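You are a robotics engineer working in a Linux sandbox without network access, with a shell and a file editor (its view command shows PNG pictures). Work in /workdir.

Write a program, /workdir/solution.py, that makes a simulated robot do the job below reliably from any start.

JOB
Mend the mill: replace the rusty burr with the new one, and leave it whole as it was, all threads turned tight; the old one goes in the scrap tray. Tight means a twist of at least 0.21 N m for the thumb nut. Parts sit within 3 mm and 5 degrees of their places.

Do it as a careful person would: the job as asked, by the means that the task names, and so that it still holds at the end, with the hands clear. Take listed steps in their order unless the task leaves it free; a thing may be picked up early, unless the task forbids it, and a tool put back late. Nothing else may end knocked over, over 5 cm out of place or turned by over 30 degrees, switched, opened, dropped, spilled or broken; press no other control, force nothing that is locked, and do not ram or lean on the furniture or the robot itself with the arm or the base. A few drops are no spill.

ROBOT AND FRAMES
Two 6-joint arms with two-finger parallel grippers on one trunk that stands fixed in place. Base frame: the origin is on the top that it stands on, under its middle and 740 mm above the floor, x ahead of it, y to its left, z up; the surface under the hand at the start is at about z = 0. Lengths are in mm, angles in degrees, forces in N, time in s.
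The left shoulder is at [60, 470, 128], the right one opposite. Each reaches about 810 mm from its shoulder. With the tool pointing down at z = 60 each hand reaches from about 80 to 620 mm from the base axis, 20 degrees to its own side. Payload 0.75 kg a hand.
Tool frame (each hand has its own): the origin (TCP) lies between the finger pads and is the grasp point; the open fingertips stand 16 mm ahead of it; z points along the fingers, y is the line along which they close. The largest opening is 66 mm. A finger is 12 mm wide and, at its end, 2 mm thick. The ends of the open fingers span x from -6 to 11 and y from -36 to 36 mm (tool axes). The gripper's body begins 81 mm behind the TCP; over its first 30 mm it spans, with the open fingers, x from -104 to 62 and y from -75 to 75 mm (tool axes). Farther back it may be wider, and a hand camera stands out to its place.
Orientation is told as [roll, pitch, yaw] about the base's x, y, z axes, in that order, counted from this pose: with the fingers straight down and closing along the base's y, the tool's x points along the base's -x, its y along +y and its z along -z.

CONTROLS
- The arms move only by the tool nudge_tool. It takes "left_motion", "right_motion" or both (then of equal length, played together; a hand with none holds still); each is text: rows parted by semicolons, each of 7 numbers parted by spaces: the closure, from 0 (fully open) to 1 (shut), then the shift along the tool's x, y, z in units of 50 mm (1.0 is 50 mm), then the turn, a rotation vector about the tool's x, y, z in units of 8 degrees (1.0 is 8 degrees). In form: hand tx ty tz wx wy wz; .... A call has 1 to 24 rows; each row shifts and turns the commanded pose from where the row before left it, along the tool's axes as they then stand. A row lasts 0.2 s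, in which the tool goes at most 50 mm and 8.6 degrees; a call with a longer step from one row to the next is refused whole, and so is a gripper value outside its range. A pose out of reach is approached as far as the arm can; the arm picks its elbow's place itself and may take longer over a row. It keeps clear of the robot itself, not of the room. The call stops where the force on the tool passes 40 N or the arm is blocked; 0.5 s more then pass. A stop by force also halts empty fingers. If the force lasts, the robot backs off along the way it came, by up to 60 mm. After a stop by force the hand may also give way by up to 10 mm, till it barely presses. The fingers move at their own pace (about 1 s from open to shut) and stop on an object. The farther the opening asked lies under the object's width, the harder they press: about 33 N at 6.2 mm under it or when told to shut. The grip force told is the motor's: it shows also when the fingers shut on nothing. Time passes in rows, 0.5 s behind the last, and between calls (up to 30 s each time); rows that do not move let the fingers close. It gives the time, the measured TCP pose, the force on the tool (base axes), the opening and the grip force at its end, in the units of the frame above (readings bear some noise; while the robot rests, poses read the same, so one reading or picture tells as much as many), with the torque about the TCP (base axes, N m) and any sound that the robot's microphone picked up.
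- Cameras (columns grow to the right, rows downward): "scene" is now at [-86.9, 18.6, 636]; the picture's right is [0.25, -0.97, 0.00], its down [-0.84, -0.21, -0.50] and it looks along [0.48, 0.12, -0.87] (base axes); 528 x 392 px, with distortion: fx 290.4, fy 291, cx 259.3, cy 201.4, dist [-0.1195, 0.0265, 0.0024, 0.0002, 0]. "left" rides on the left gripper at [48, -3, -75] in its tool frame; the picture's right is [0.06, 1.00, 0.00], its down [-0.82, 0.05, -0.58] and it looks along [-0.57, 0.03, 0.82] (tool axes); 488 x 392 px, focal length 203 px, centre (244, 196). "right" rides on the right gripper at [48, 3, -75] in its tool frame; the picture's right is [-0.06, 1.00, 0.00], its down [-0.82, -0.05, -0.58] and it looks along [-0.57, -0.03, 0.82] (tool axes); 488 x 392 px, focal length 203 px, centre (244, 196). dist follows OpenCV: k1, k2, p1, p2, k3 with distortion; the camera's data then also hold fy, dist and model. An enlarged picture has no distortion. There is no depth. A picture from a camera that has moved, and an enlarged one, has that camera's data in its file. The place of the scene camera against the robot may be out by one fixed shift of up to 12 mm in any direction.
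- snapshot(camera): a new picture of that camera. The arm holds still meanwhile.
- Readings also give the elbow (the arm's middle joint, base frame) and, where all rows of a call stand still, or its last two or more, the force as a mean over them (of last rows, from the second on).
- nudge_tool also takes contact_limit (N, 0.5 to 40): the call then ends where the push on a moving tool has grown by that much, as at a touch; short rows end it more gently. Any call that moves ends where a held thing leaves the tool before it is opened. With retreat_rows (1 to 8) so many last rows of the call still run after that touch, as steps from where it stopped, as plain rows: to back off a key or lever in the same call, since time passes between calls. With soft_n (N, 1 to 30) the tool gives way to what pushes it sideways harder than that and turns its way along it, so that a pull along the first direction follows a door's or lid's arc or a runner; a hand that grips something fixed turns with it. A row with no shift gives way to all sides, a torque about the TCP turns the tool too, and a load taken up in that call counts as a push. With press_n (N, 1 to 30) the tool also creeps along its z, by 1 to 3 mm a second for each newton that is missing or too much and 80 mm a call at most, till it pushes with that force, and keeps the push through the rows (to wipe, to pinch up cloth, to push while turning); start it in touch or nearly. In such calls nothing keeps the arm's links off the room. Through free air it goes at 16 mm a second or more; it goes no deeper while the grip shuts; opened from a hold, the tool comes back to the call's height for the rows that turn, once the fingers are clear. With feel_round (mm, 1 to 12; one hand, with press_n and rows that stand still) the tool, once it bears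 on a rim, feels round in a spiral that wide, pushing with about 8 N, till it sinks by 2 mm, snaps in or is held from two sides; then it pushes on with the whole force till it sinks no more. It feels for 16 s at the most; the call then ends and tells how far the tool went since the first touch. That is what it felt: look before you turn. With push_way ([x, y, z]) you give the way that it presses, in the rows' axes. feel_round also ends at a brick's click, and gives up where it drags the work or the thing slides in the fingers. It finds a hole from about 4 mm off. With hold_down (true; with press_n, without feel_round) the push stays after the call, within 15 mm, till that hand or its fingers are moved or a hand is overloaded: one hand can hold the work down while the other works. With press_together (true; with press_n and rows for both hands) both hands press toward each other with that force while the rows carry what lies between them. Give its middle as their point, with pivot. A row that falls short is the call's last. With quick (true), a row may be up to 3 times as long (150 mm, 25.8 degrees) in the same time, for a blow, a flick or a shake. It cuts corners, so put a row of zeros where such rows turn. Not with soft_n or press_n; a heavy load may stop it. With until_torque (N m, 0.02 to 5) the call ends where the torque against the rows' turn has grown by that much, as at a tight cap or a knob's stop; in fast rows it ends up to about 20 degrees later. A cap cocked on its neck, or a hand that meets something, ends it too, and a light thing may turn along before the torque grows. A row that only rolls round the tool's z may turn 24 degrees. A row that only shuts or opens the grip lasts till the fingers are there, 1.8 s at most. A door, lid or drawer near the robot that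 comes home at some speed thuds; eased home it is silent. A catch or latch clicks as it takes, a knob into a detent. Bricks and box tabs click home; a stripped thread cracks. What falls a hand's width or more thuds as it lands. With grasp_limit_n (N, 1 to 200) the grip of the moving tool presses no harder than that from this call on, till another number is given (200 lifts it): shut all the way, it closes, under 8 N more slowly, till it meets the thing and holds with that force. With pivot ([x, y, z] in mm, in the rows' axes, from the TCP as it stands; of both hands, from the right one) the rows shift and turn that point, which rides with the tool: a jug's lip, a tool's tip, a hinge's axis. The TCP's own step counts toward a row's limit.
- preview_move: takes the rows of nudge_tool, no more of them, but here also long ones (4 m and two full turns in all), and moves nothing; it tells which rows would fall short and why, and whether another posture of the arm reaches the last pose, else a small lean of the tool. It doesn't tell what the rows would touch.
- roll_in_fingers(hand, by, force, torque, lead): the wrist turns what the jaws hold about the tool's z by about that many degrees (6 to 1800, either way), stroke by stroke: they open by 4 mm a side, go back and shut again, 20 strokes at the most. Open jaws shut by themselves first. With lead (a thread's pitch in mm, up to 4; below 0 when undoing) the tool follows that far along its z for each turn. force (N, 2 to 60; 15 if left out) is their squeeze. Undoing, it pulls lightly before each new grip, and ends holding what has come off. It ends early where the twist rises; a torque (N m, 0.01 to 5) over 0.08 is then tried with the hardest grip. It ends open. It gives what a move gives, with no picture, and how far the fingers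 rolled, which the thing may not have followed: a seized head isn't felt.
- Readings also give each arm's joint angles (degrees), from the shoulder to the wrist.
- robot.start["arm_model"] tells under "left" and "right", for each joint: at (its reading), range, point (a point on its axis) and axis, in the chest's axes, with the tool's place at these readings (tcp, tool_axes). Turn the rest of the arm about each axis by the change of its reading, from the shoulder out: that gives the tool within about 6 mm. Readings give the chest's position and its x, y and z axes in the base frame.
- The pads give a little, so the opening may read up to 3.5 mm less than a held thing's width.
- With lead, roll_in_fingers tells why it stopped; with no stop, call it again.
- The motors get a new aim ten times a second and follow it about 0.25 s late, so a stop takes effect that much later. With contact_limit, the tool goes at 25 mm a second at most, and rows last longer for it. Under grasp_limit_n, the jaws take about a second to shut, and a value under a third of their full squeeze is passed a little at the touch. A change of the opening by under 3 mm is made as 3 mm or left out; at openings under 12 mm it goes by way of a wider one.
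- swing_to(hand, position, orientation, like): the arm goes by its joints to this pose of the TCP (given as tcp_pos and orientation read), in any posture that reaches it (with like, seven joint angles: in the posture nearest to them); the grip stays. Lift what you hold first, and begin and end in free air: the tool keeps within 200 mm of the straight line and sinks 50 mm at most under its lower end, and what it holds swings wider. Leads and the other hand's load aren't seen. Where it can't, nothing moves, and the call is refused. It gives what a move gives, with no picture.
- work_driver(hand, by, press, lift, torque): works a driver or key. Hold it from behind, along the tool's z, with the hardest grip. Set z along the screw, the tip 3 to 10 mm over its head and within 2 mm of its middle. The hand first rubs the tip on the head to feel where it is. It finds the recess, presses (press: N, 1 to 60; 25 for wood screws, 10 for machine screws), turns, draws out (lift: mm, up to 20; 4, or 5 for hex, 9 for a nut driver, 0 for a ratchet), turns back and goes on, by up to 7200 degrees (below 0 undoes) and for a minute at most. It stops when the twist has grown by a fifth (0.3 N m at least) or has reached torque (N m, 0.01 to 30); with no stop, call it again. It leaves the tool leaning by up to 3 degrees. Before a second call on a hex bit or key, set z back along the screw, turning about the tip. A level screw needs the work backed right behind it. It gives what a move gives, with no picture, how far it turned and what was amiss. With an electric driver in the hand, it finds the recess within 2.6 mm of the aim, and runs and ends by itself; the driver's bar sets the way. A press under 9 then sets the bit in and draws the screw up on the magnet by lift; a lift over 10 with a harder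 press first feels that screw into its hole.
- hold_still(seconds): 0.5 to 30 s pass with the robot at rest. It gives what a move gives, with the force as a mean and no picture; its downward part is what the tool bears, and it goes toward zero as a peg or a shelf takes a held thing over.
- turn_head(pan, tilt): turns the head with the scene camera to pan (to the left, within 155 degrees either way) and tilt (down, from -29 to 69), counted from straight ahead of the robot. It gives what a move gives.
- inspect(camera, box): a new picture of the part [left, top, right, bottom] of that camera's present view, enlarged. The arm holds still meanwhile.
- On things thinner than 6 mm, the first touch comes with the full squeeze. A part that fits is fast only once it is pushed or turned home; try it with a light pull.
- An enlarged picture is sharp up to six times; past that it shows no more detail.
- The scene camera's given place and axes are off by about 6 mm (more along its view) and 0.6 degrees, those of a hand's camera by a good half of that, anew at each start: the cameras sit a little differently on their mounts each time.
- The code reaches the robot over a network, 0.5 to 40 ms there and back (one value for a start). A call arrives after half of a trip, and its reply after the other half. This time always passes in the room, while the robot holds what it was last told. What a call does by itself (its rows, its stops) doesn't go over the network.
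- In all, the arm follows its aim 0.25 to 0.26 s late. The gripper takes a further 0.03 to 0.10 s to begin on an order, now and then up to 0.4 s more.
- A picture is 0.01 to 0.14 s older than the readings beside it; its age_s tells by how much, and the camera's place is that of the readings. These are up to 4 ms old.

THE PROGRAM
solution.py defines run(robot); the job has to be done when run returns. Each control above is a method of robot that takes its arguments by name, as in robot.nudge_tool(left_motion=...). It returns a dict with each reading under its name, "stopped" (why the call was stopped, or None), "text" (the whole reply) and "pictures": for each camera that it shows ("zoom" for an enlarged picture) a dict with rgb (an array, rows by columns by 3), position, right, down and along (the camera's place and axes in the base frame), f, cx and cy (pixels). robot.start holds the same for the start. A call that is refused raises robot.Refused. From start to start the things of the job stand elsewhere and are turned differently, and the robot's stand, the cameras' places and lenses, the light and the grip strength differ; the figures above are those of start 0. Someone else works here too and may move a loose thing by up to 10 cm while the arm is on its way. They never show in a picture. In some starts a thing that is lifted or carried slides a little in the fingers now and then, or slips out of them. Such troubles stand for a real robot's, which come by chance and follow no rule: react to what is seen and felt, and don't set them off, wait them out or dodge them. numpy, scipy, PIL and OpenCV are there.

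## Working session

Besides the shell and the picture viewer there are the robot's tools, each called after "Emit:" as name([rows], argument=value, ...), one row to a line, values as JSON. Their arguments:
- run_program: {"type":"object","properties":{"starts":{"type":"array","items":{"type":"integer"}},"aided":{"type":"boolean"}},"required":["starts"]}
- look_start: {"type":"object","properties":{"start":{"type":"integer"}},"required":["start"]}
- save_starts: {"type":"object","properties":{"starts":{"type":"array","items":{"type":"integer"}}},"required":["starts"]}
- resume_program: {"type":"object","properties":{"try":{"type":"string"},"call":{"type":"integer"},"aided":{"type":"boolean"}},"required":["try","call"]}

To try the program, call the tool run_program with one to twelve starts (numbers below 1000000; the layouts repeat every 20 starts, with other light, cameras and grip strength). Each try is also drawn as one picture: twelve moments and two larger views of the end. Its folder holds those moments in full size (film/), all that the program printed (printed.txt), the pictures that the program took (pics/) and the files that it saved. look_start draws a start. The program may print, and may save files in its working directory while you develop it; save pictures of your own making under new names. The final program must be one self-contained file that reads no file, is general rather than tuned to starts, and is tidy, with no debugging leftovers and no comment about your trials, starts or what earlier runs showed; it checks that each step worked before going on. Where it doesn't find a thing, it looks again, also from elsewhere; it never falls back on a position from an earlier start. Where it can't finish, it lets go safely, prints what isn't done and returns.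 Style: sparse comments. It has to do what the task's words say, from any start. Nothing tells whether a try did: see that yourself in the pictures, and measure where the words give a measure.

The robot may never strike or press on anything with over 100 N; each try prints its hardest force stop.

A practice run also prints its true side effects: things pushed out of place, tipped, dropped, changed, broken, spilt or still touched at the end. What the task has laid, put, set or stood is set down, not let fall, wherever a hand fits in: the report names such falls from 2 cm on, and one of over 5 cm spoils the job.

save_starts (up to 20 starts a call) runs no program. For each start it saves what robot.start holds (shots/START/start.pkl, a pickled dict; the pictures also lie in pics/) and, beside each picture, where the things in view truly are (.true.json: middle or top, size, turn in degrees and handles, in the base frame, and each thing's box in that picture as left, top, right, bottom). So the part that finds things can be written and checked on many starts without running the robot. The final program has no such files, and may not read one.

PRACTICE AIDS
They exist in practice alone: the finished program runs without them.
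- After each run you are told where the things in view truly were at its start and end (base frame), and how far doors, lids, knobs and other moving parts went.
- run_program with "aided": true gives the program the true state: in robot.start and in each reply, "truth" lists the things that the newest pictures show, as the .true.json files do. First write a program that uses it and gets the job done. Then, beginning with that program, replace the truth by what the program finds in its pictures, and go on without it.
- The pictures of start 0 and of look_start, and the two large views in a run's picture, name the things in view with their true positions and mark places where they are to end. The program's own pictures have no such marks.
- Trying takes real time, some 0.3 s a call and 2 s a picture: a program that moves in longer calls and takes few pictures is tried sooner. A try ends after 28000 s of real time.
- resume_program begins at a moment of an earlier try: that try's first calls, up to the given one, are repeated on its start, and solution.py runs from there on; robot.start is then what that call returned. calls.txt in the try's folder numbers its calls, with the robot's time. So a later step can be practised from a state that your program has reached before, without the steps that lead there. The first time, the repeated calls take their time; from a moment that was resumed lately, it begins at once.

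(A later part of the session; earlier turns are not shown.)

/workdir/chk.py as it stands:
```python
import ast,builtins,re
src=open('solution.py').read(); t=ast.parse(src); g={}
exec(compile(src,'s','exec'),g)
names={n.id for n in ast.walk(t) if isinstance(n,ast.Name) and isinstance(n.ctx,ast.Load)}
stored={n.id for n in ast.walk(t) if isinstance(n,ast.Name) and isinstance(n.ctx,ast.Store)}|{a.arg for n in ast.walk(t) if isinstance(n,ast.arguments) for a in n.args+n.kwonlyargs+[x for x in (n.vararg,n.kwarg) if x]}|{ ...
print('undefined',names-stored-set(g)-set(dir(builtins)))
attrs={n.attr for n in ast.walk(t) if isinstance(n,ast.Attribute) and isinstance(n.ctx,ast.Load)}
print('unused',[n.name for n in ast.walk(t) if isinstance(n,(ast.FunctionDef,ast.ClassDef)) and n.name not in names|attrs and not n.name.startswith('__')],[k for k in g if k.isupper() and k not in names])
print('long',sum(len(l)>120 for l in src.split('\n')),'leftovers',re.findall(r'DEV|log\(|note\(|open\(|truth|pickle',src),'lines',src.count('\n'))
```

View /workdir/runs/081_start2022/film.png

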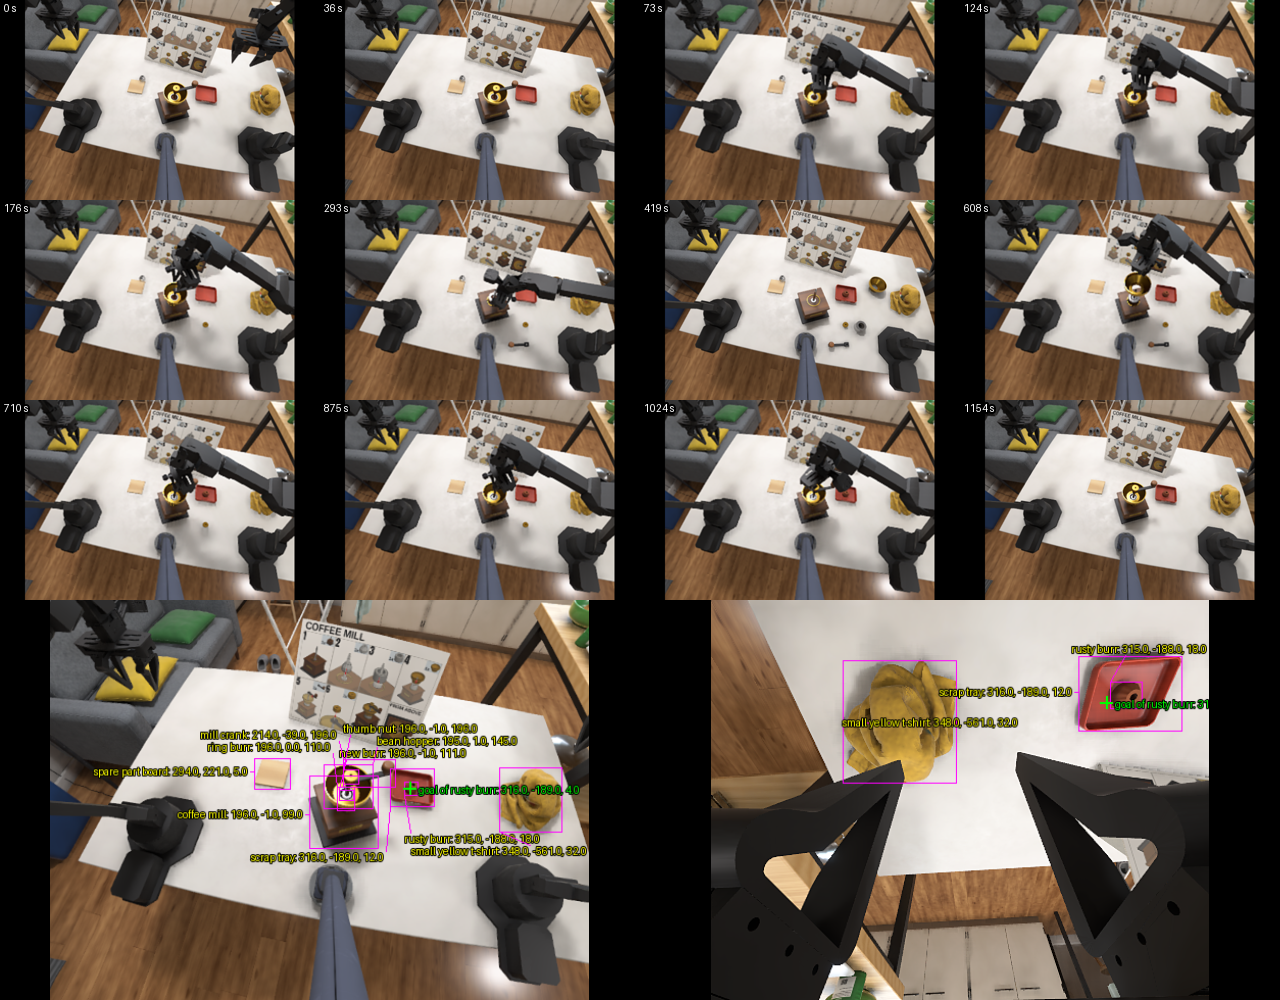

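```bash
cd /workdir && cmp solution.py final_v3.py && echo same && python3 chk.py; ls runs | tail -12
```

```text
same
undefined set()
unused ['run'] []
long 0 leftovers [] lines 1973
081_start2020
081_start2021
081_start2022
081_start2023
081_start2024
081_start2025
081_start2026
081_start2027
081_start2028
081_start2029
082_start1514
083_start1514
```

```bash
cd /workdir && ls -ldt --time-style=full-iso runs/* | head -16; ls -l --time-style=full-iso solution.py final_v3.py; for d in runs/082_start1514 runs/083_start1514; do echo == $d; ls $d; tail -8 $d/printed.txt; done
```

```text
drwxr-xr-x 4 agent agent  4096 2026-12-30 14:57:58.421019740 +0000 runs/083_start1514
drwxr-xr-x 4 agent agent  4096 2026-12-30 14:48:51.428996669 +0000 runs/082_start1514
drwxr-xr-x 4 agent agent  4096 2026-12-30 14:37:40.004968350 +0000 runs/081_start2022
drwxr-xr-x 4 agent agent  4096 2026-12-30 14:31:57.872953919 +0000 runs/081_start2024
drwxr-xr-x 4 agent agent  4096 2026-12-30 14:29:52.988948652 +0000 runs/081_start2027
drwxr-xr-x 4 agent agent  4096 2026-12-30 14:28:40.076945576 +0000 runs/081_start2029
drwxr-xr-x 4 agent agent  4096 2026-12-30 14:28:07.864944218 +0000 runs/081_start2026
drwxr-xr-x 4 agent agent  4096 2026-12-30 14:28:03.616944039 +0000 runs/081_start2025
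drwxr-xr-x 4 agent agent  4096 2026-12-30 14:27:45.664943281 +0000 runs/081_start2028
drwxr-xr-x 4 agent agent  4096 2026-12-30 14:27:23.036942327 +0000 runs/081_start2020
drwxr-xr-x 4 agent agent  4096 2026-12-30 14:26:52.440941037 +0000 runs/081_start2023
drwxr-xr-x 4 agent agent  4096 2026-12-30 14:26:32.612940200 +0000 runs/081_start2021
drwxr-xr-x 4 agent agent  4096 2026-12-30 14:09:35.312897292 +0000 runs/080_start2018
drwxr-xr-x 4 agent agent  4096 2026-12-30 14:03:07.368880929 +0000 runs/079_start2018
drwxr-xr-x 4 agent agent 12288 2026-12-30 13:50:48.156849751 +0000 runs/078_start2010
drwxr-xr-x 4 agent agent 12288 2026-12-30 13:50:11.136848189 +0000 runs/078_start2018
-rw-r--r-- 1 agent agent 95396 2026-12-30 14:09:54.424772458 +0000 final_v3.py
-rw-r--r-- 1 agent agent 95396 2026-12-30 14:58:00.166768000 +0000 solution.py
== runs/082_start1514
calls.txt
ck_step201.bin
ck_step209.bin
ck_step212.bin
ck_step235.bin
ck_step243.bin
ck_step246.bin
ck_step267.bin
ck_step277.bin
ck_step280.bin
ck_step300.bin
ck_step308.bin
ck_step311.bin
ck_step332.bin
film
film.png
log.txt
n022.pkl
n022_0_sight.jpg
n022_1_sight.jpg
n023.pkl
n023_0_sight.jpg
n023_1_sight.jpg
n024.pkl
n024_0_inspect.jpg
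n024_1_inspect.jpg
n025.pkl
n025_0_sight.jpg
n025_1_sight.jpg
n026.pkl
n026_0_sight.jpg
n026_1_sight.jpg
n027.pkl
n027_0_sight.jpg
n027_1_sight.jpg
n028.pkl
n028_0_sight.jpg
n028_1_sight.jpg
n029.pkl
n029_0_inspect.jpg
n029_1_inspect.jpg
n030.pkl
n030_0_sight.jpg
n030_1_sight.jpg
n031.pkl
n031_0_sight.jpg
n031_1_sight.jpg
n032.pkl
n032_0_sight.jpg
n032_1_sight.jpg
n033.pkl
n033_0_sight.jpg
n033_1_sight.jpg
n034.pkl
n034_0_inspect.jpg
n034_1_inspect.jpg
n035.pkl
n035_0_sight.jpg
n035_1_sight.jpg
n036.pkl
n036_0_sight.jpg
n036_1_sight.jpg
n037.pkl
n037_0_sight.jpg
n037_1_sight.jpg
n038.pkl
n038_0_sight.jpg
n038_1_sight.jpg
n039.pkl
n039_0_inspect.jpg
n039_1_inspect.jpg
n040.pkl
n040_0_sight.jpg
n040_1_sight.jpg
n041.pkl
n041_0_sight.jpg
n041_1_sight.jpg
pics
printed.txt
solution.py
start.pkl
dropped 3
dropped 2
dropped 1
dropped 0
Not done: the new burr is not in its place; the ring burr is not in its place; the hopper is not in its place; the crank is not in its place; the thumb nut is not in its place; the thumb nut is not tight; the rusty burr is not seen in the scrap tray
== runs/083_start1514
calls.txt
ck_step234.bin
ck_step242.bin
ck_step261.bin
ck_step286.bin
ck_step300.bin
ck_step311.bin
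ck_step320.bin
ck_step341.bin
ck_step351.bin
ck_step367.bin
ck_step377.bin
ck_step386.bin
ck_step413.bin
ck_step425.bin
film
film.png
log.txt
n024.pkl
n024_0_sight.jpg
n024_1_sight.jpg
n025.pkl
n025_0_sight.jpg
n025_1_sight.jpg
n026.pkl
n026_0_inspect.jpg
n026_1_inspect.jpg
n027.pkl
n027_0_sight.jpg
n027_1_sight.jpg
n028.pkl
n028_0_recognise.jpg
n028_1_recognise.jpg
n029.pkl
n029_0_sight.jpg
n029_1_sight.jpg
n030.pkl
n030_0_recognise.jpg
n030_1_recognise.jpg
n031.pkl
n031_0_sight.jpg
n031_1_sight.jpg
n032.pkl
n032_0_recognise.jpg
n032_1_recognise.jpg
n033.pkl
n033_0_mill.jpg
n034.pkl
n034_0_recognise.jpg
n035.pkl
n035_0_recognise.jpg
n036.pkl
n036_0_mount.jpg
n037.pkl
n037_0_mill.jpg
n038.pkl
n038_0_sight.jpg
n038_1_sight.jpg
n039.pkl
n039_0_sight.jpg
n039_1_sight.jpg
n040.pkl
n040_0_sight.jpg
n040_1_sight.jpg
n041.pkl
n041_0_mill.jpg
n042.pkl
n042_0_locate.jpg
n042_1_locate.jpg
n043.pkl
n043_0_locate.jpg
n043_1_locate.jpg
n044.pkl
n044_0_sight.jpg
n044_1_sight.jpg
n045.pkl
n045_0_sight.jpg
n045_1_sight.jpg
n046.pkl
n046_0_inspect.jpg
n046_1_inspect.jpg
n047.pkl
n047_0_sight.jpg
n047_1_sight.jpg
n048.pkl
n048_0_recognise.jpg
n048_1_recognise.jpg
n049.pkl
n049_0_sight.jpg
n049_1_sight.jpg
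n050.pkl
n050_0_recognise.jpg
n050_1_recognise.jpg
n051.pkl
n051_0_sight.jpg
n051_1_sight.jpg
n052.pkl
n052_0_recognise.jpg
n052_1_recognise.jpg
n053.pkl
n053_0_mill.jpg
n054.pkl
n054_0_recognise.jpg
n055.pkl
n055_0_recognise.jpg
n056.pkl
n056_0_locate.jpg
n056_1_locate.jpg
n057.pkl
n057_0_locate.jpg
n057_1_locate.jpg
n058.pkl
n058_0_sight.jpg
n058_1_sight.jpg
n059.pkl
n059_0_sight.jpg
n059_1_sight.jpg
n060.pkl
n060_0_inspect.jpg
n060_1_inspect.jpg
n061.pkl
n061_0_sight.jpg
n061_1_sight.jpg
n062.pkl
n062_0_recognise.jpg
n062_1_recognise.jpg
n063.pkl
n063_0_sight.jpg
n063_1_sight.jpg
n064.pkl
n064_0_recognise.jpg
n064_1_recognise.jpg
n065.pkl
n065_0_sight.jpg
n065_1_sight.jpg
n066.pkl
n066_0_recognise.jpg
n066_1_recognise.jpg
n067.pkl
n067_0_mill.jpg
n068.pkl
n068_0_recognise.jpg
n069.pkl
n069_0_recognise.jpg
n070.pkl
n070_0_recognise.jpg
n071.pkl
n071_0_recognise.jpg
n072.pkl
n072_0_recognise.jpg
n073.pkl
n073_0_recognise.jpg
n074.pkl
n074_0_recognise.jpg
n075.pkl
n075_0_locate.jpg
n075_1_locate.jpg
n076.pkl
n076_0_locate.jpg
n076_1_locate.jpg
pics
printed.txt
solution.py
start.pkl
dropped 2
dropped 1
dropped 0
Not done: the new burr is not in its place; the ring burr is not in its place; the hopper is not in its place; the crank is not in its place; the thumb nut is not in its place; the thumb nut is not tight; the rusty burr is not seen in the scrap tray
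```

```bash
cd /workdir && for d in runs/081_start20*; do echo == $d; cat $d/printed.txt | tail -12; done
```

```text
== runs/081_start2020
The mill is mended.
== runs/081_start2021
The mill is mended.
== runs/081_start2022
the crank does not go on
The mill is mended.
== runs/081_start2023
The mill is mended.
== runs/081_start2024
a part has left the right hand
the thumb nut is not where it was
The mill is mended.
== runs/081_start2025
The mill is mended.
== runs/081_start2026
the new burr is not where it was
The mill is mended.
== runs/081_start2027
the new burr needs another grip
a part has left the right hand
The mill is mended.
== runs/081_start2028
The mill is mended.
== runs/081_start2029
The mill is mended.
```

```bash
cd /workdir && for d in runs/082_start1514 runs/083_start1514; do echo == $d; wc -l $d/solution.py $d/calls.txt $d/printed.txt $d/log.txt; head -3 $d/calls.txt | cut -c1-200; echo ...; cat $d/printed.txt | cut -c1-220 | head -70; done; ls -d runs/*1514*
```

```text
== runs/082_start1514
   2109 runs/082_start1514/solution.py
    347 runs/082_start1514/calls.txt
      5 runs/082_start1514/printed.txt
    297 runs/082_start1514/log.txt
   2758 total
1 3.5 s nudge_tool
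2 3.5 s snapshot
3 4.1 s inspect
...
dropped 3
dropped 2
dropped 1
dropped 0
Not done: the new burr is not in its place; the ring burr is not in its place; the hopper is not in its place; the crank is not in its place; the thumb nut is not in its place; the thumb nut is not tight; the rusty burr 
== runs/083_start1514
   2109 runs/083_start1514/solution.py
    444 runs/083_start1514/calls.txt
      4 runs/083_start1514/printed.txt
    356 runs/083_start1514/log.txt
   2913 total
1 3.5 s nudge_tool
2 3.5 s snapshot
3 4.1 s inspect
...
dropped 2
dropped 1
dropped 0
Not done: the new burr is not in its place; the ring burr is not in its place; the hopper is not in its place; the crank is not in its place; the thumb nut is not in its place; the thumb nut is not tight; the rusty burr 
runs/058_start1514
runs/063_start1514
runs/064_start1514
runs/065_start1514
runs/066_start1514
runs/067_start1514
runs/068_start1514
runs/069_start1514
runs/070_start1514
runs/071_start1514
runs/072_start1514
runs/073_start1514
runs/074_start1514
runs/076_start1514
runs/082_start1514
runs/083_start1514
```

```bash
cd /workdir && diff final_v3.py runs/083_start1514/solution.py | cut -c1-200 | head -230; echo ======; diff runs/082_start1514/solution.py runs/083_start1514/solution.py | cut -c1-200 | head -60
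```

```text
393a394
>         DEV['cs'] = colour, shows, share(part), wood  #DEV
613a615
>         show(self)  #DEV
629a632
>         log('anchor', gap(here, self.read))  #DEV
725a729
>         log('   miss', self.miss(), 'lag', self.lag.T.ravel(), free)  #DEV
817a822
>         note('mount', [pic], [tips], best[0], (inv(best[1]) @ pic.T)[:3, 3])  #DEV
841a847
>         log('learn', self.hand, v, misses(v)[10:].round(1))  #DEV
1202a1209,1210
>             log('crank', [round(o[0], 2) for o in options])  #DEV
>         note('mill', [near], self.on_mill(), share(*things), mill.T[:3, 3], bearing(mill.T[:3, 0]), tilt(mill.T))  #DEV
1220a1229
>         log('leaflet', share(page), apply(page.T, [96, 0, 133]), bearing(page.T[:3, 0]))  #DEV
1260a1270
>         note('sight', pics, things + [part] * bool(part), 'all %.2f' % share(*things), ' '.join('%s %.2f' % (t.name[:3], share(t)) for t in things), mill.T[:3, 3], rotvec(mill.T[:3, :3]), *['%s %s' 
1290a1301
>         log('held', part.name, best[0], gap(kept, part.T), 'at', part.T[:3, 3])  #DEV
1320a1332
>         note('recognise', pics, [part], part.name, score, part.T[:3, 3], tilt(part.T), [(round(s, 2), round(tilt(T))) for s, T in options], others=others)  #DEV
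1448a1461
>                 note('locate', pics, [part], part.name, share(part), part.T[:3, 3], tilt(part.T), others=others)  #DEV
1461a1475
>         note('askew', pics, [part], part.name, share(part), gap(np.eye(4), part.T), tilt(part.T), others=self.in_sight())  #DEV
1498a1513
>         tlog(part)  #DEV
1520a1536
>                 log('touch', part.name, short, arm.force, arm.miss())  #DEV
1589a1606
>         log('down', part.name, part.pose()[:3, 3], tilt(part.pose()))  #DEV
1595a1613
>         tlog(part)  #DEV
1657a1676
>         note('tray', [pic], [tray], score, share(tray), gap(kept, tray.T), others=others)  #DEV
1682a1702
>         log('seated', part.name, gap(self.mill.T, part.pose()))  #DEV
1695a1716
>                 log('levers', part.name, arm.width, width, arm.miss())  #DEV
1697a1719
>                 log('bears', part.name, load, stirs, arm.trim, gap(self.mill.T, part.pose()))  #DEV
1723a1746,1747
>         note('inspect', pics, [part], part.name, best[0], share(part), gap(np.eye(4), part.T), part.seated(), others=others)  #DEV
>         tlog(part, self.mill)  #DEV
1781a1806
>         tlog(self.nut, self.crank)  #DEV
1833a1859,1860
>             log('tighten', arm.q[5], twists[-1], arm.width)  #DEV
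>             tlog(self.nut, self.mill)  #DEV
1932a1960
>                 checkpoint(self, 'step%d' % DEV['calls'])  #DEV
1936a1965,1966
>                 log('TROUBLE', type(trouble).__name__, trouble, self.part and self.part.name)  #DEV
>                 tlog(*self.parts, self.mill)  #DEV
1973a2004,2109
> 
> import pickle, base64, time, zlib
> np.set_printoptions(precision=2, suppress=True, linewidth=220)
> DEV = dict(n=0, calls=0, truth=None, save=True, t0=time.time())
> def log(*a):
>     with open('log.txt', 'a') as f:
>         f.write('[%d] ' % DEV['calls'] + ' '.join(('%.2f' % x) if isinstance(x, (float, np.floating)) else str(x) for x in a) + '\n')
> def show(arm):
>     r, h = arm.state, arm.hand
>     log('   .', h[0], r['time_s'], arm.true[:3, 3], np.array(r[h + '_orientation']), 'F', arm.force, 'tw %.2f' % arm.twist, 'w', arm.width, r[h + '_gripper_force'], *[l[:230] for l in r['text'].spli
> def overlay(pic, things, others=()):
>     im = pic.rgb[:, :, ::-1].copy()
>     if things:
>         for row in pic.outline(things, others):
>             u, v = np.round(row[4:6]).astype(int)
>             im[v:v + 2, u:u + 2] = [(255, 0, 255), (0, 255, 0), (255, 255, 0), (0, 0, 255), (255, 0, 0), (0, 128, 255), (255, 255, 255), (128, 0, 255)][int(row[0]) % 8]
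>     return im
> def note(tag, pics, things, *a, others=()):
>     DEV['n'] += 1
>     log('NOTE', DEV['n'], tag, *a)
>     if not DEV['save']: return
>     for k, pic in enumerate(pics):
>         cv2.imwrite('n%03d_%d_%s.jpg' % (DEV['n'], k, tag.replace(' ', '_')), overlay(pic, things, others))
>     rec = dict(tag=tag, pics=[dict(jpg=cv2.imencode('.jpg', p.rgb, [1, 96])[1], f=p.f, c=p.c, T=p.T, white=p.white) for p in pics], things=[(t.name, t.pose()) for t in things], others=[(t.name, t.po
>                width=[(t.on.width, t.pose()) for t in others if t.name == 'fingers'], truth=DEV['truth'])
>     pickle.dump(rec, open('n%03d.pkl' % DEV['n'], 'wb'))
> def truth(name):
>     for t in DEV['truth'] or []:
>         if t['name'] == name: return t
> def tlog(*things):
>     for th in things:
>         t = truth({'hopper': 'bean hopper', 'crank': 'mill crank', 'mill': 'coffee mill'}.get(th.name, th.name))
>         if t: log('TRUTH', th.name, t['centre'], t['yaw'], t['tilt'], 'mill', (truth('coffee mill') or {}).get('centre'))
> class Spy:
>     def __init__(s, robot, start=None):
>         s.robot, s.start, s.Refused = robot, start or robot.start, robot.Refused
>         DEV['truth'] = robot.start.get('truth')
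>     def __getattr__(s, name):
>         def call(**kw):
>             r = getattr(s.robot, name)(**kw)
>             DEV['calls'] += 1
>             if r.get('truth'): DEV['truth'] = r['truth']
>             return r
>         return call
> class Pk(pickle.Pickler):
>     def persistent_id(s, o):
>         if isinstance(o, Spy): return 'robot'
>         if isinstance(o, tuple) and len(o) == 3 and o[0] is Trouble: return 'failures'
>         if isinstance(o, type) and o.__name__ in globals() and globals()[o.__name__] is o: return 'cls ' + o.__name__
>         if o is ANY_YAW: return 'cls ANY_YAW'
>         if isinstance(o, Shape):
>             for k, v in globals().items():
>                 if v is o: return 'cls ' + k
> def checkpoint(job, tag):
>     import io
>     for v in [a.view for a in job.arms] + [job.head.view]: v.maps = {}; v.img = None
>     m = job.map
>     if m is not None: m.hue = m.colour = m.light = None; m.xy = m.xy.astype(np.float32)
>     b = io.BytesIO(); Pk(b).dump((job, DEV['calls'], DEV['n']))
>     open('ck_%s.bin' % tag.replace(' ', '_'), 'wb').write(zlib.compress(b.getvalue(), 1))
>     if DEV.get('start') is None:
>         DEV['start'] = 1; pickle.dump(job.robot.start, open('start.pkl', 'wb'))
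>     log('CHECKPOINT', tag, 'real %.0f' % (time.time() - DEV['t0']))
> def restore(robot):
>     import io
>     start, blob = pickle.loads(zlib.decompress(base64.b64decode(STATE)))
>     spy = Spy(robot, start)
>     class U(pickle.Unpickler):
>         def persistent_load(s, pid): return spy if pid == 'robot' else (Trouble, robot.Refused, ValueError) if pid == 'failures' else globals()[pid[4:]]
>     job, DEV['calls'], DEV['n'] = U(io.BytesIO(zlib.decompress(blob))).load()
>     for v in [a.view for a in job.arms] + [job.head.view]: v.white = white_of(v.rgb.reshape(-1, 3).astype(np.float32))
>     job.failures = Trouble, robot.Refused, ValueError
>     for a in job.arms: a.__dict__.setdefault('adrift', False)
>     for p, q in zip(job.parts, make_parts()):
>         p.holds, p.knob = q.holds, q.knob
>         for k, v in vars(q).items(): p.__dict__.setdefault(k, v)
>     return job
> 
> STATE='eJyEvQdco9eZ7+/dFDseT6PDMAwwBRhASCBRRBEdhOi9g3pBNEl0JJoqavTe2zSmMmM7jhM7iePYKU52k002de8m2d20vdvy/2T33rs39znnvK+YibP7n8+Tk6NX5y16Jc73/T3lePyTi6+fewn/0y9EOl7W6rp7eqSShVLHJ3XSQd1C/Q///KWXdMpOaZu
> 
> 
> PLAN=[('rusty burr',7,30,203,10,0),('rusty burr',16,150,202,20,0),('rusty burr',28,280,204,10,0)]
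> def run(robot):
>     j=restore(robot); todo=list(PLAN); _step=Job.step; st=dict(n=0,last=next((p for p in j.parts if p.on is None and p.handled and PLAN and p.name==PLAN[0][0]),None))
>     def step(s):
>         held=[p for p in j.parts if p.on in j.arms]; st['n']+=1
>         if held and not held[0].balked and st['last'] is held[0]:
>             log('RESULT ok',held[0].name,st['n']); st['last']=None
>         if held and not held[0].balked and todo and todo[0][0]==held[0].name:
>             part=j.part=held[0]; arm=part.on; _,r,a,z,lean,yaw=todo.pop(0); d=np.array([np.cos(np.radians(a)),np.sin(np.radians(a)),0])
>             H=j.stance(arm,part,j.mill.T@upright(z=part.seat),inv(part.T),part.yaws,25)
>             j.travel(arm,j.overhead(arm,raised(H,TIP+14-part.seat))); j.sight(arm,TIP)
>             for k in (1,.5,0,-.5,-1):
>                 T=moved(j.on_axis(part,z)@part.T@upright(yaw=yaw*k),np.r_[r*d,k*lean*np.cross(UP,d)])@inv(part.T)
>                 if arm.reaches(T,margin=STRETCHED): break
>             if z<TIP: arm.settle(j.on_axis(part,TIP+6),1.5,2); arm.move(j.on_axis(part,z),step=10)
>             arm.move(T,step=10); arm.grip(min(66,part.width+30)); arm.feel()
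>             log('DROPPED',part.name,r,a,z,lean,yaw); st['n']=0; st['last']=part
>             raise Slip('dropped %d'%len(todo))
>         if (not todo and st['last'] is None) or st['n']>14: log('END',st['n']); return False
>         if not held and todo and st['last'] is None: st['last']=next(p for p in j.parts if p.name==todo[0][0]); st['n']=0
>         if not held and st['last'] is not None and st['last'].on is None and not any(p.lost for p in j.parts):
>             p=st['last']; j.part=p; p.balked=False; arm,grip,p.balked=j.choose(p,j.mill.T@upright(z=p.seat)); j.calibrate(arm); j.take(arm,p,grip); return True
>         return _step(s)
>     Job.step=step
>     j.mend(); j.finish()
======
2082c2082
< STATE='eJyEvQdco9eZ7+/dFDseT6PDMAwwBRhASCBRRBEdhOi9g3pBNEl0JJoqavTe2zSmMmM7jhM7iePYKU52k002de8m2d20vdvy/2T33rs39znnvK+YibP7n8+Tk6NX5y16Jc73/T3lePyTi6+fewn/0y9EOl7W6rp7eqSShVLHJ3XSQd1C/Q///KWXdMpOaZu
---
> STATE='eJyEvQdco9eZ7+/dFDseT6PDMAwwBRhASCBRRBEdhOi9g3pBNEl0JJoqavTe2zSmMmM7jhM7iePYKU52k002de8m2d20vdvy/2T33rs39znnvK+YibP7n8+Tk6NX5y16Jc73/T3lePyTi6+fewn/0y9EOl7W6rp7eqSShVLHJ3XSQd1C/Q///KWXdMpOaZu
2085c2085
< PLAN=[('ring burr',6,30,205,15,0),('ring burr',13,150,202,25,0),('ring burr',3,250,160,20,0),('ring burr',20,300,204,10,0)]
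---
> PLAN=[('rusty burr',7,30,203,10,0),('rusty burr',16,150,202,20,0),('rusty burr',28,280,204,10,0)]
```

View /workdir/runs/083_start1514/film.png

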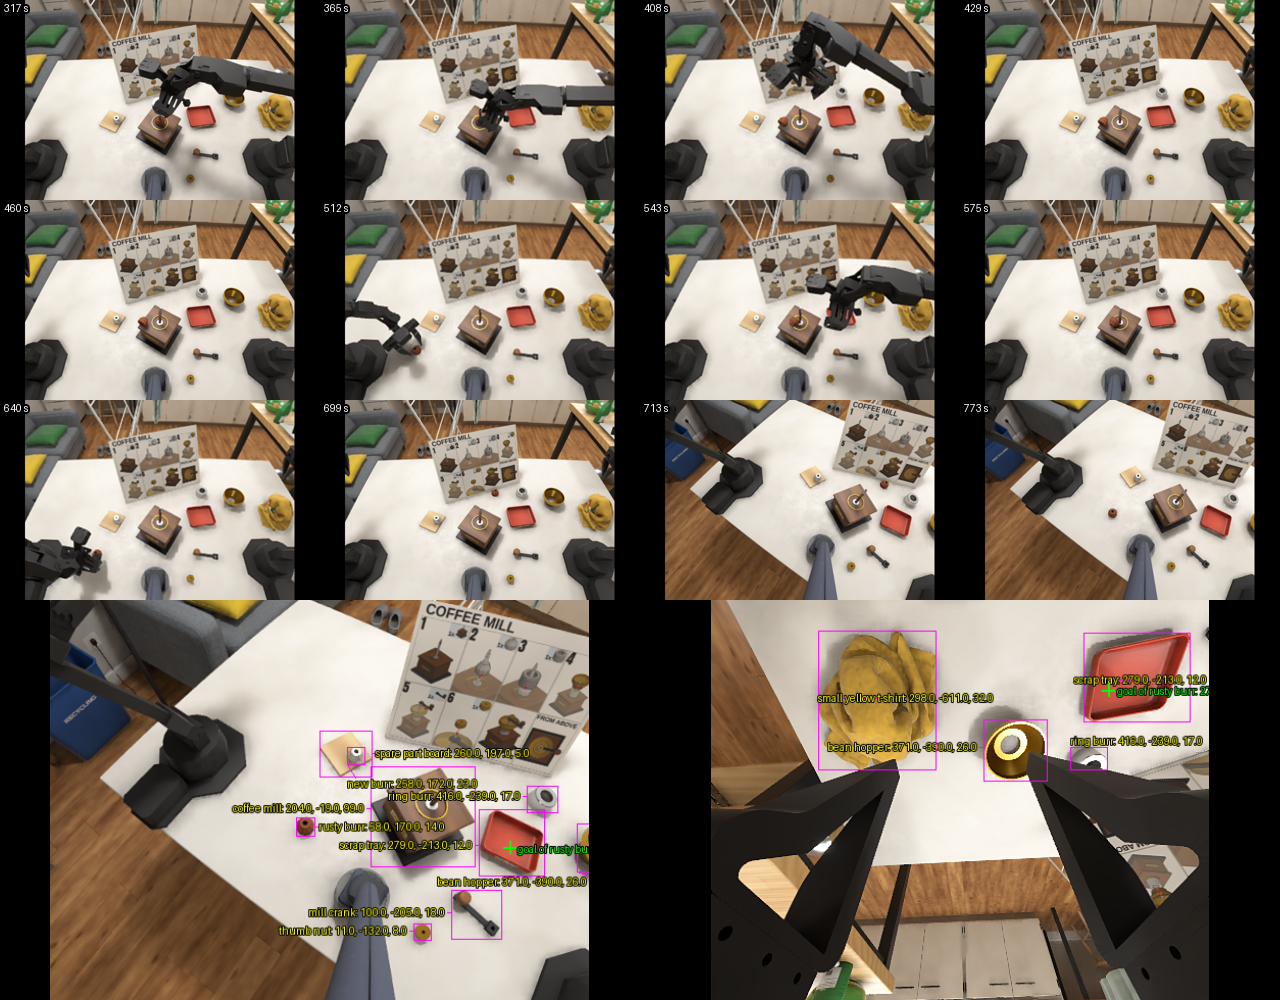

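```bash
cd /workdir && for d in runs/082_start1514 runs/083_start1514; do echo == $d; grep -E 'DROPPED|RESULT|END|TROUBLE|down ' $d/log.txt | cut -c1-170; done; for d in runs/081_start20*; do cmp -s $d/solution.py solution.py && echo "$d same file"; done
```

```text
== runs/082_start1514
[207] DROPPED ring burr 6 30 205 15 0
[207] TROUBLE Slip dropped 3 ring burr
[235] RESULT ok ring burr 3
[241] DROPPED ring burr 13 150 202 25 0
[241] TROUBLE Slip dropped 2 ring burr
[267] RESULT ok ring burr 3
[275] DROPPED ring burr 3 250 160 20 0
[275] TROUBLE Slip dropped 1 ring burr
[300] RESULT ok ring burr 3
[306] DROPPED ring burr 20 300 204 10 0
[306] TROUBLE Slip dropped 0 ring burr
[332] RESULT ok ring burr 3
[332] END 3
[342] down ring burr [ 431.76 -228.88    1.33] 0.78
== runs/083_start1514
[240] DROPPED rusty burr 7 30 203 10 0
[240] TROUBLE Slip dropped 2 rusty burr
[298] down rusty burr [131.91 251.67   6.11] 13.68
[311] RESULT ok rusty burr 5
[318] DROPPED rusty burr 16 150 202 20 0
[318] TROUBLE Slip dropped 1 rusty burr
[365] down rusty burr [112.8  248.46   7.64] 13.82
[377] RESULT ok rusty burr 5
[384] DROPPED rusty burr 28 280 204 10 0
[384] TROUBLE Slip dropped 0 rusty burr
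[425] RESULT ok rusty burr 3
[425] END 3
[438] down rusty burr [ 70.42 176.92  -0.08] 0.50
runs/081_start2020 same file
runs/081_start2021 same file
runs/081_start2022 same file
runs/081_start2023 same file
runs/081_start2024 same file
runs/081_start2025 same file
runs/081_start2026 same file
runs/081_start2027 same file
runs/081_start2028 same file
runs/081_start2029 same file
```

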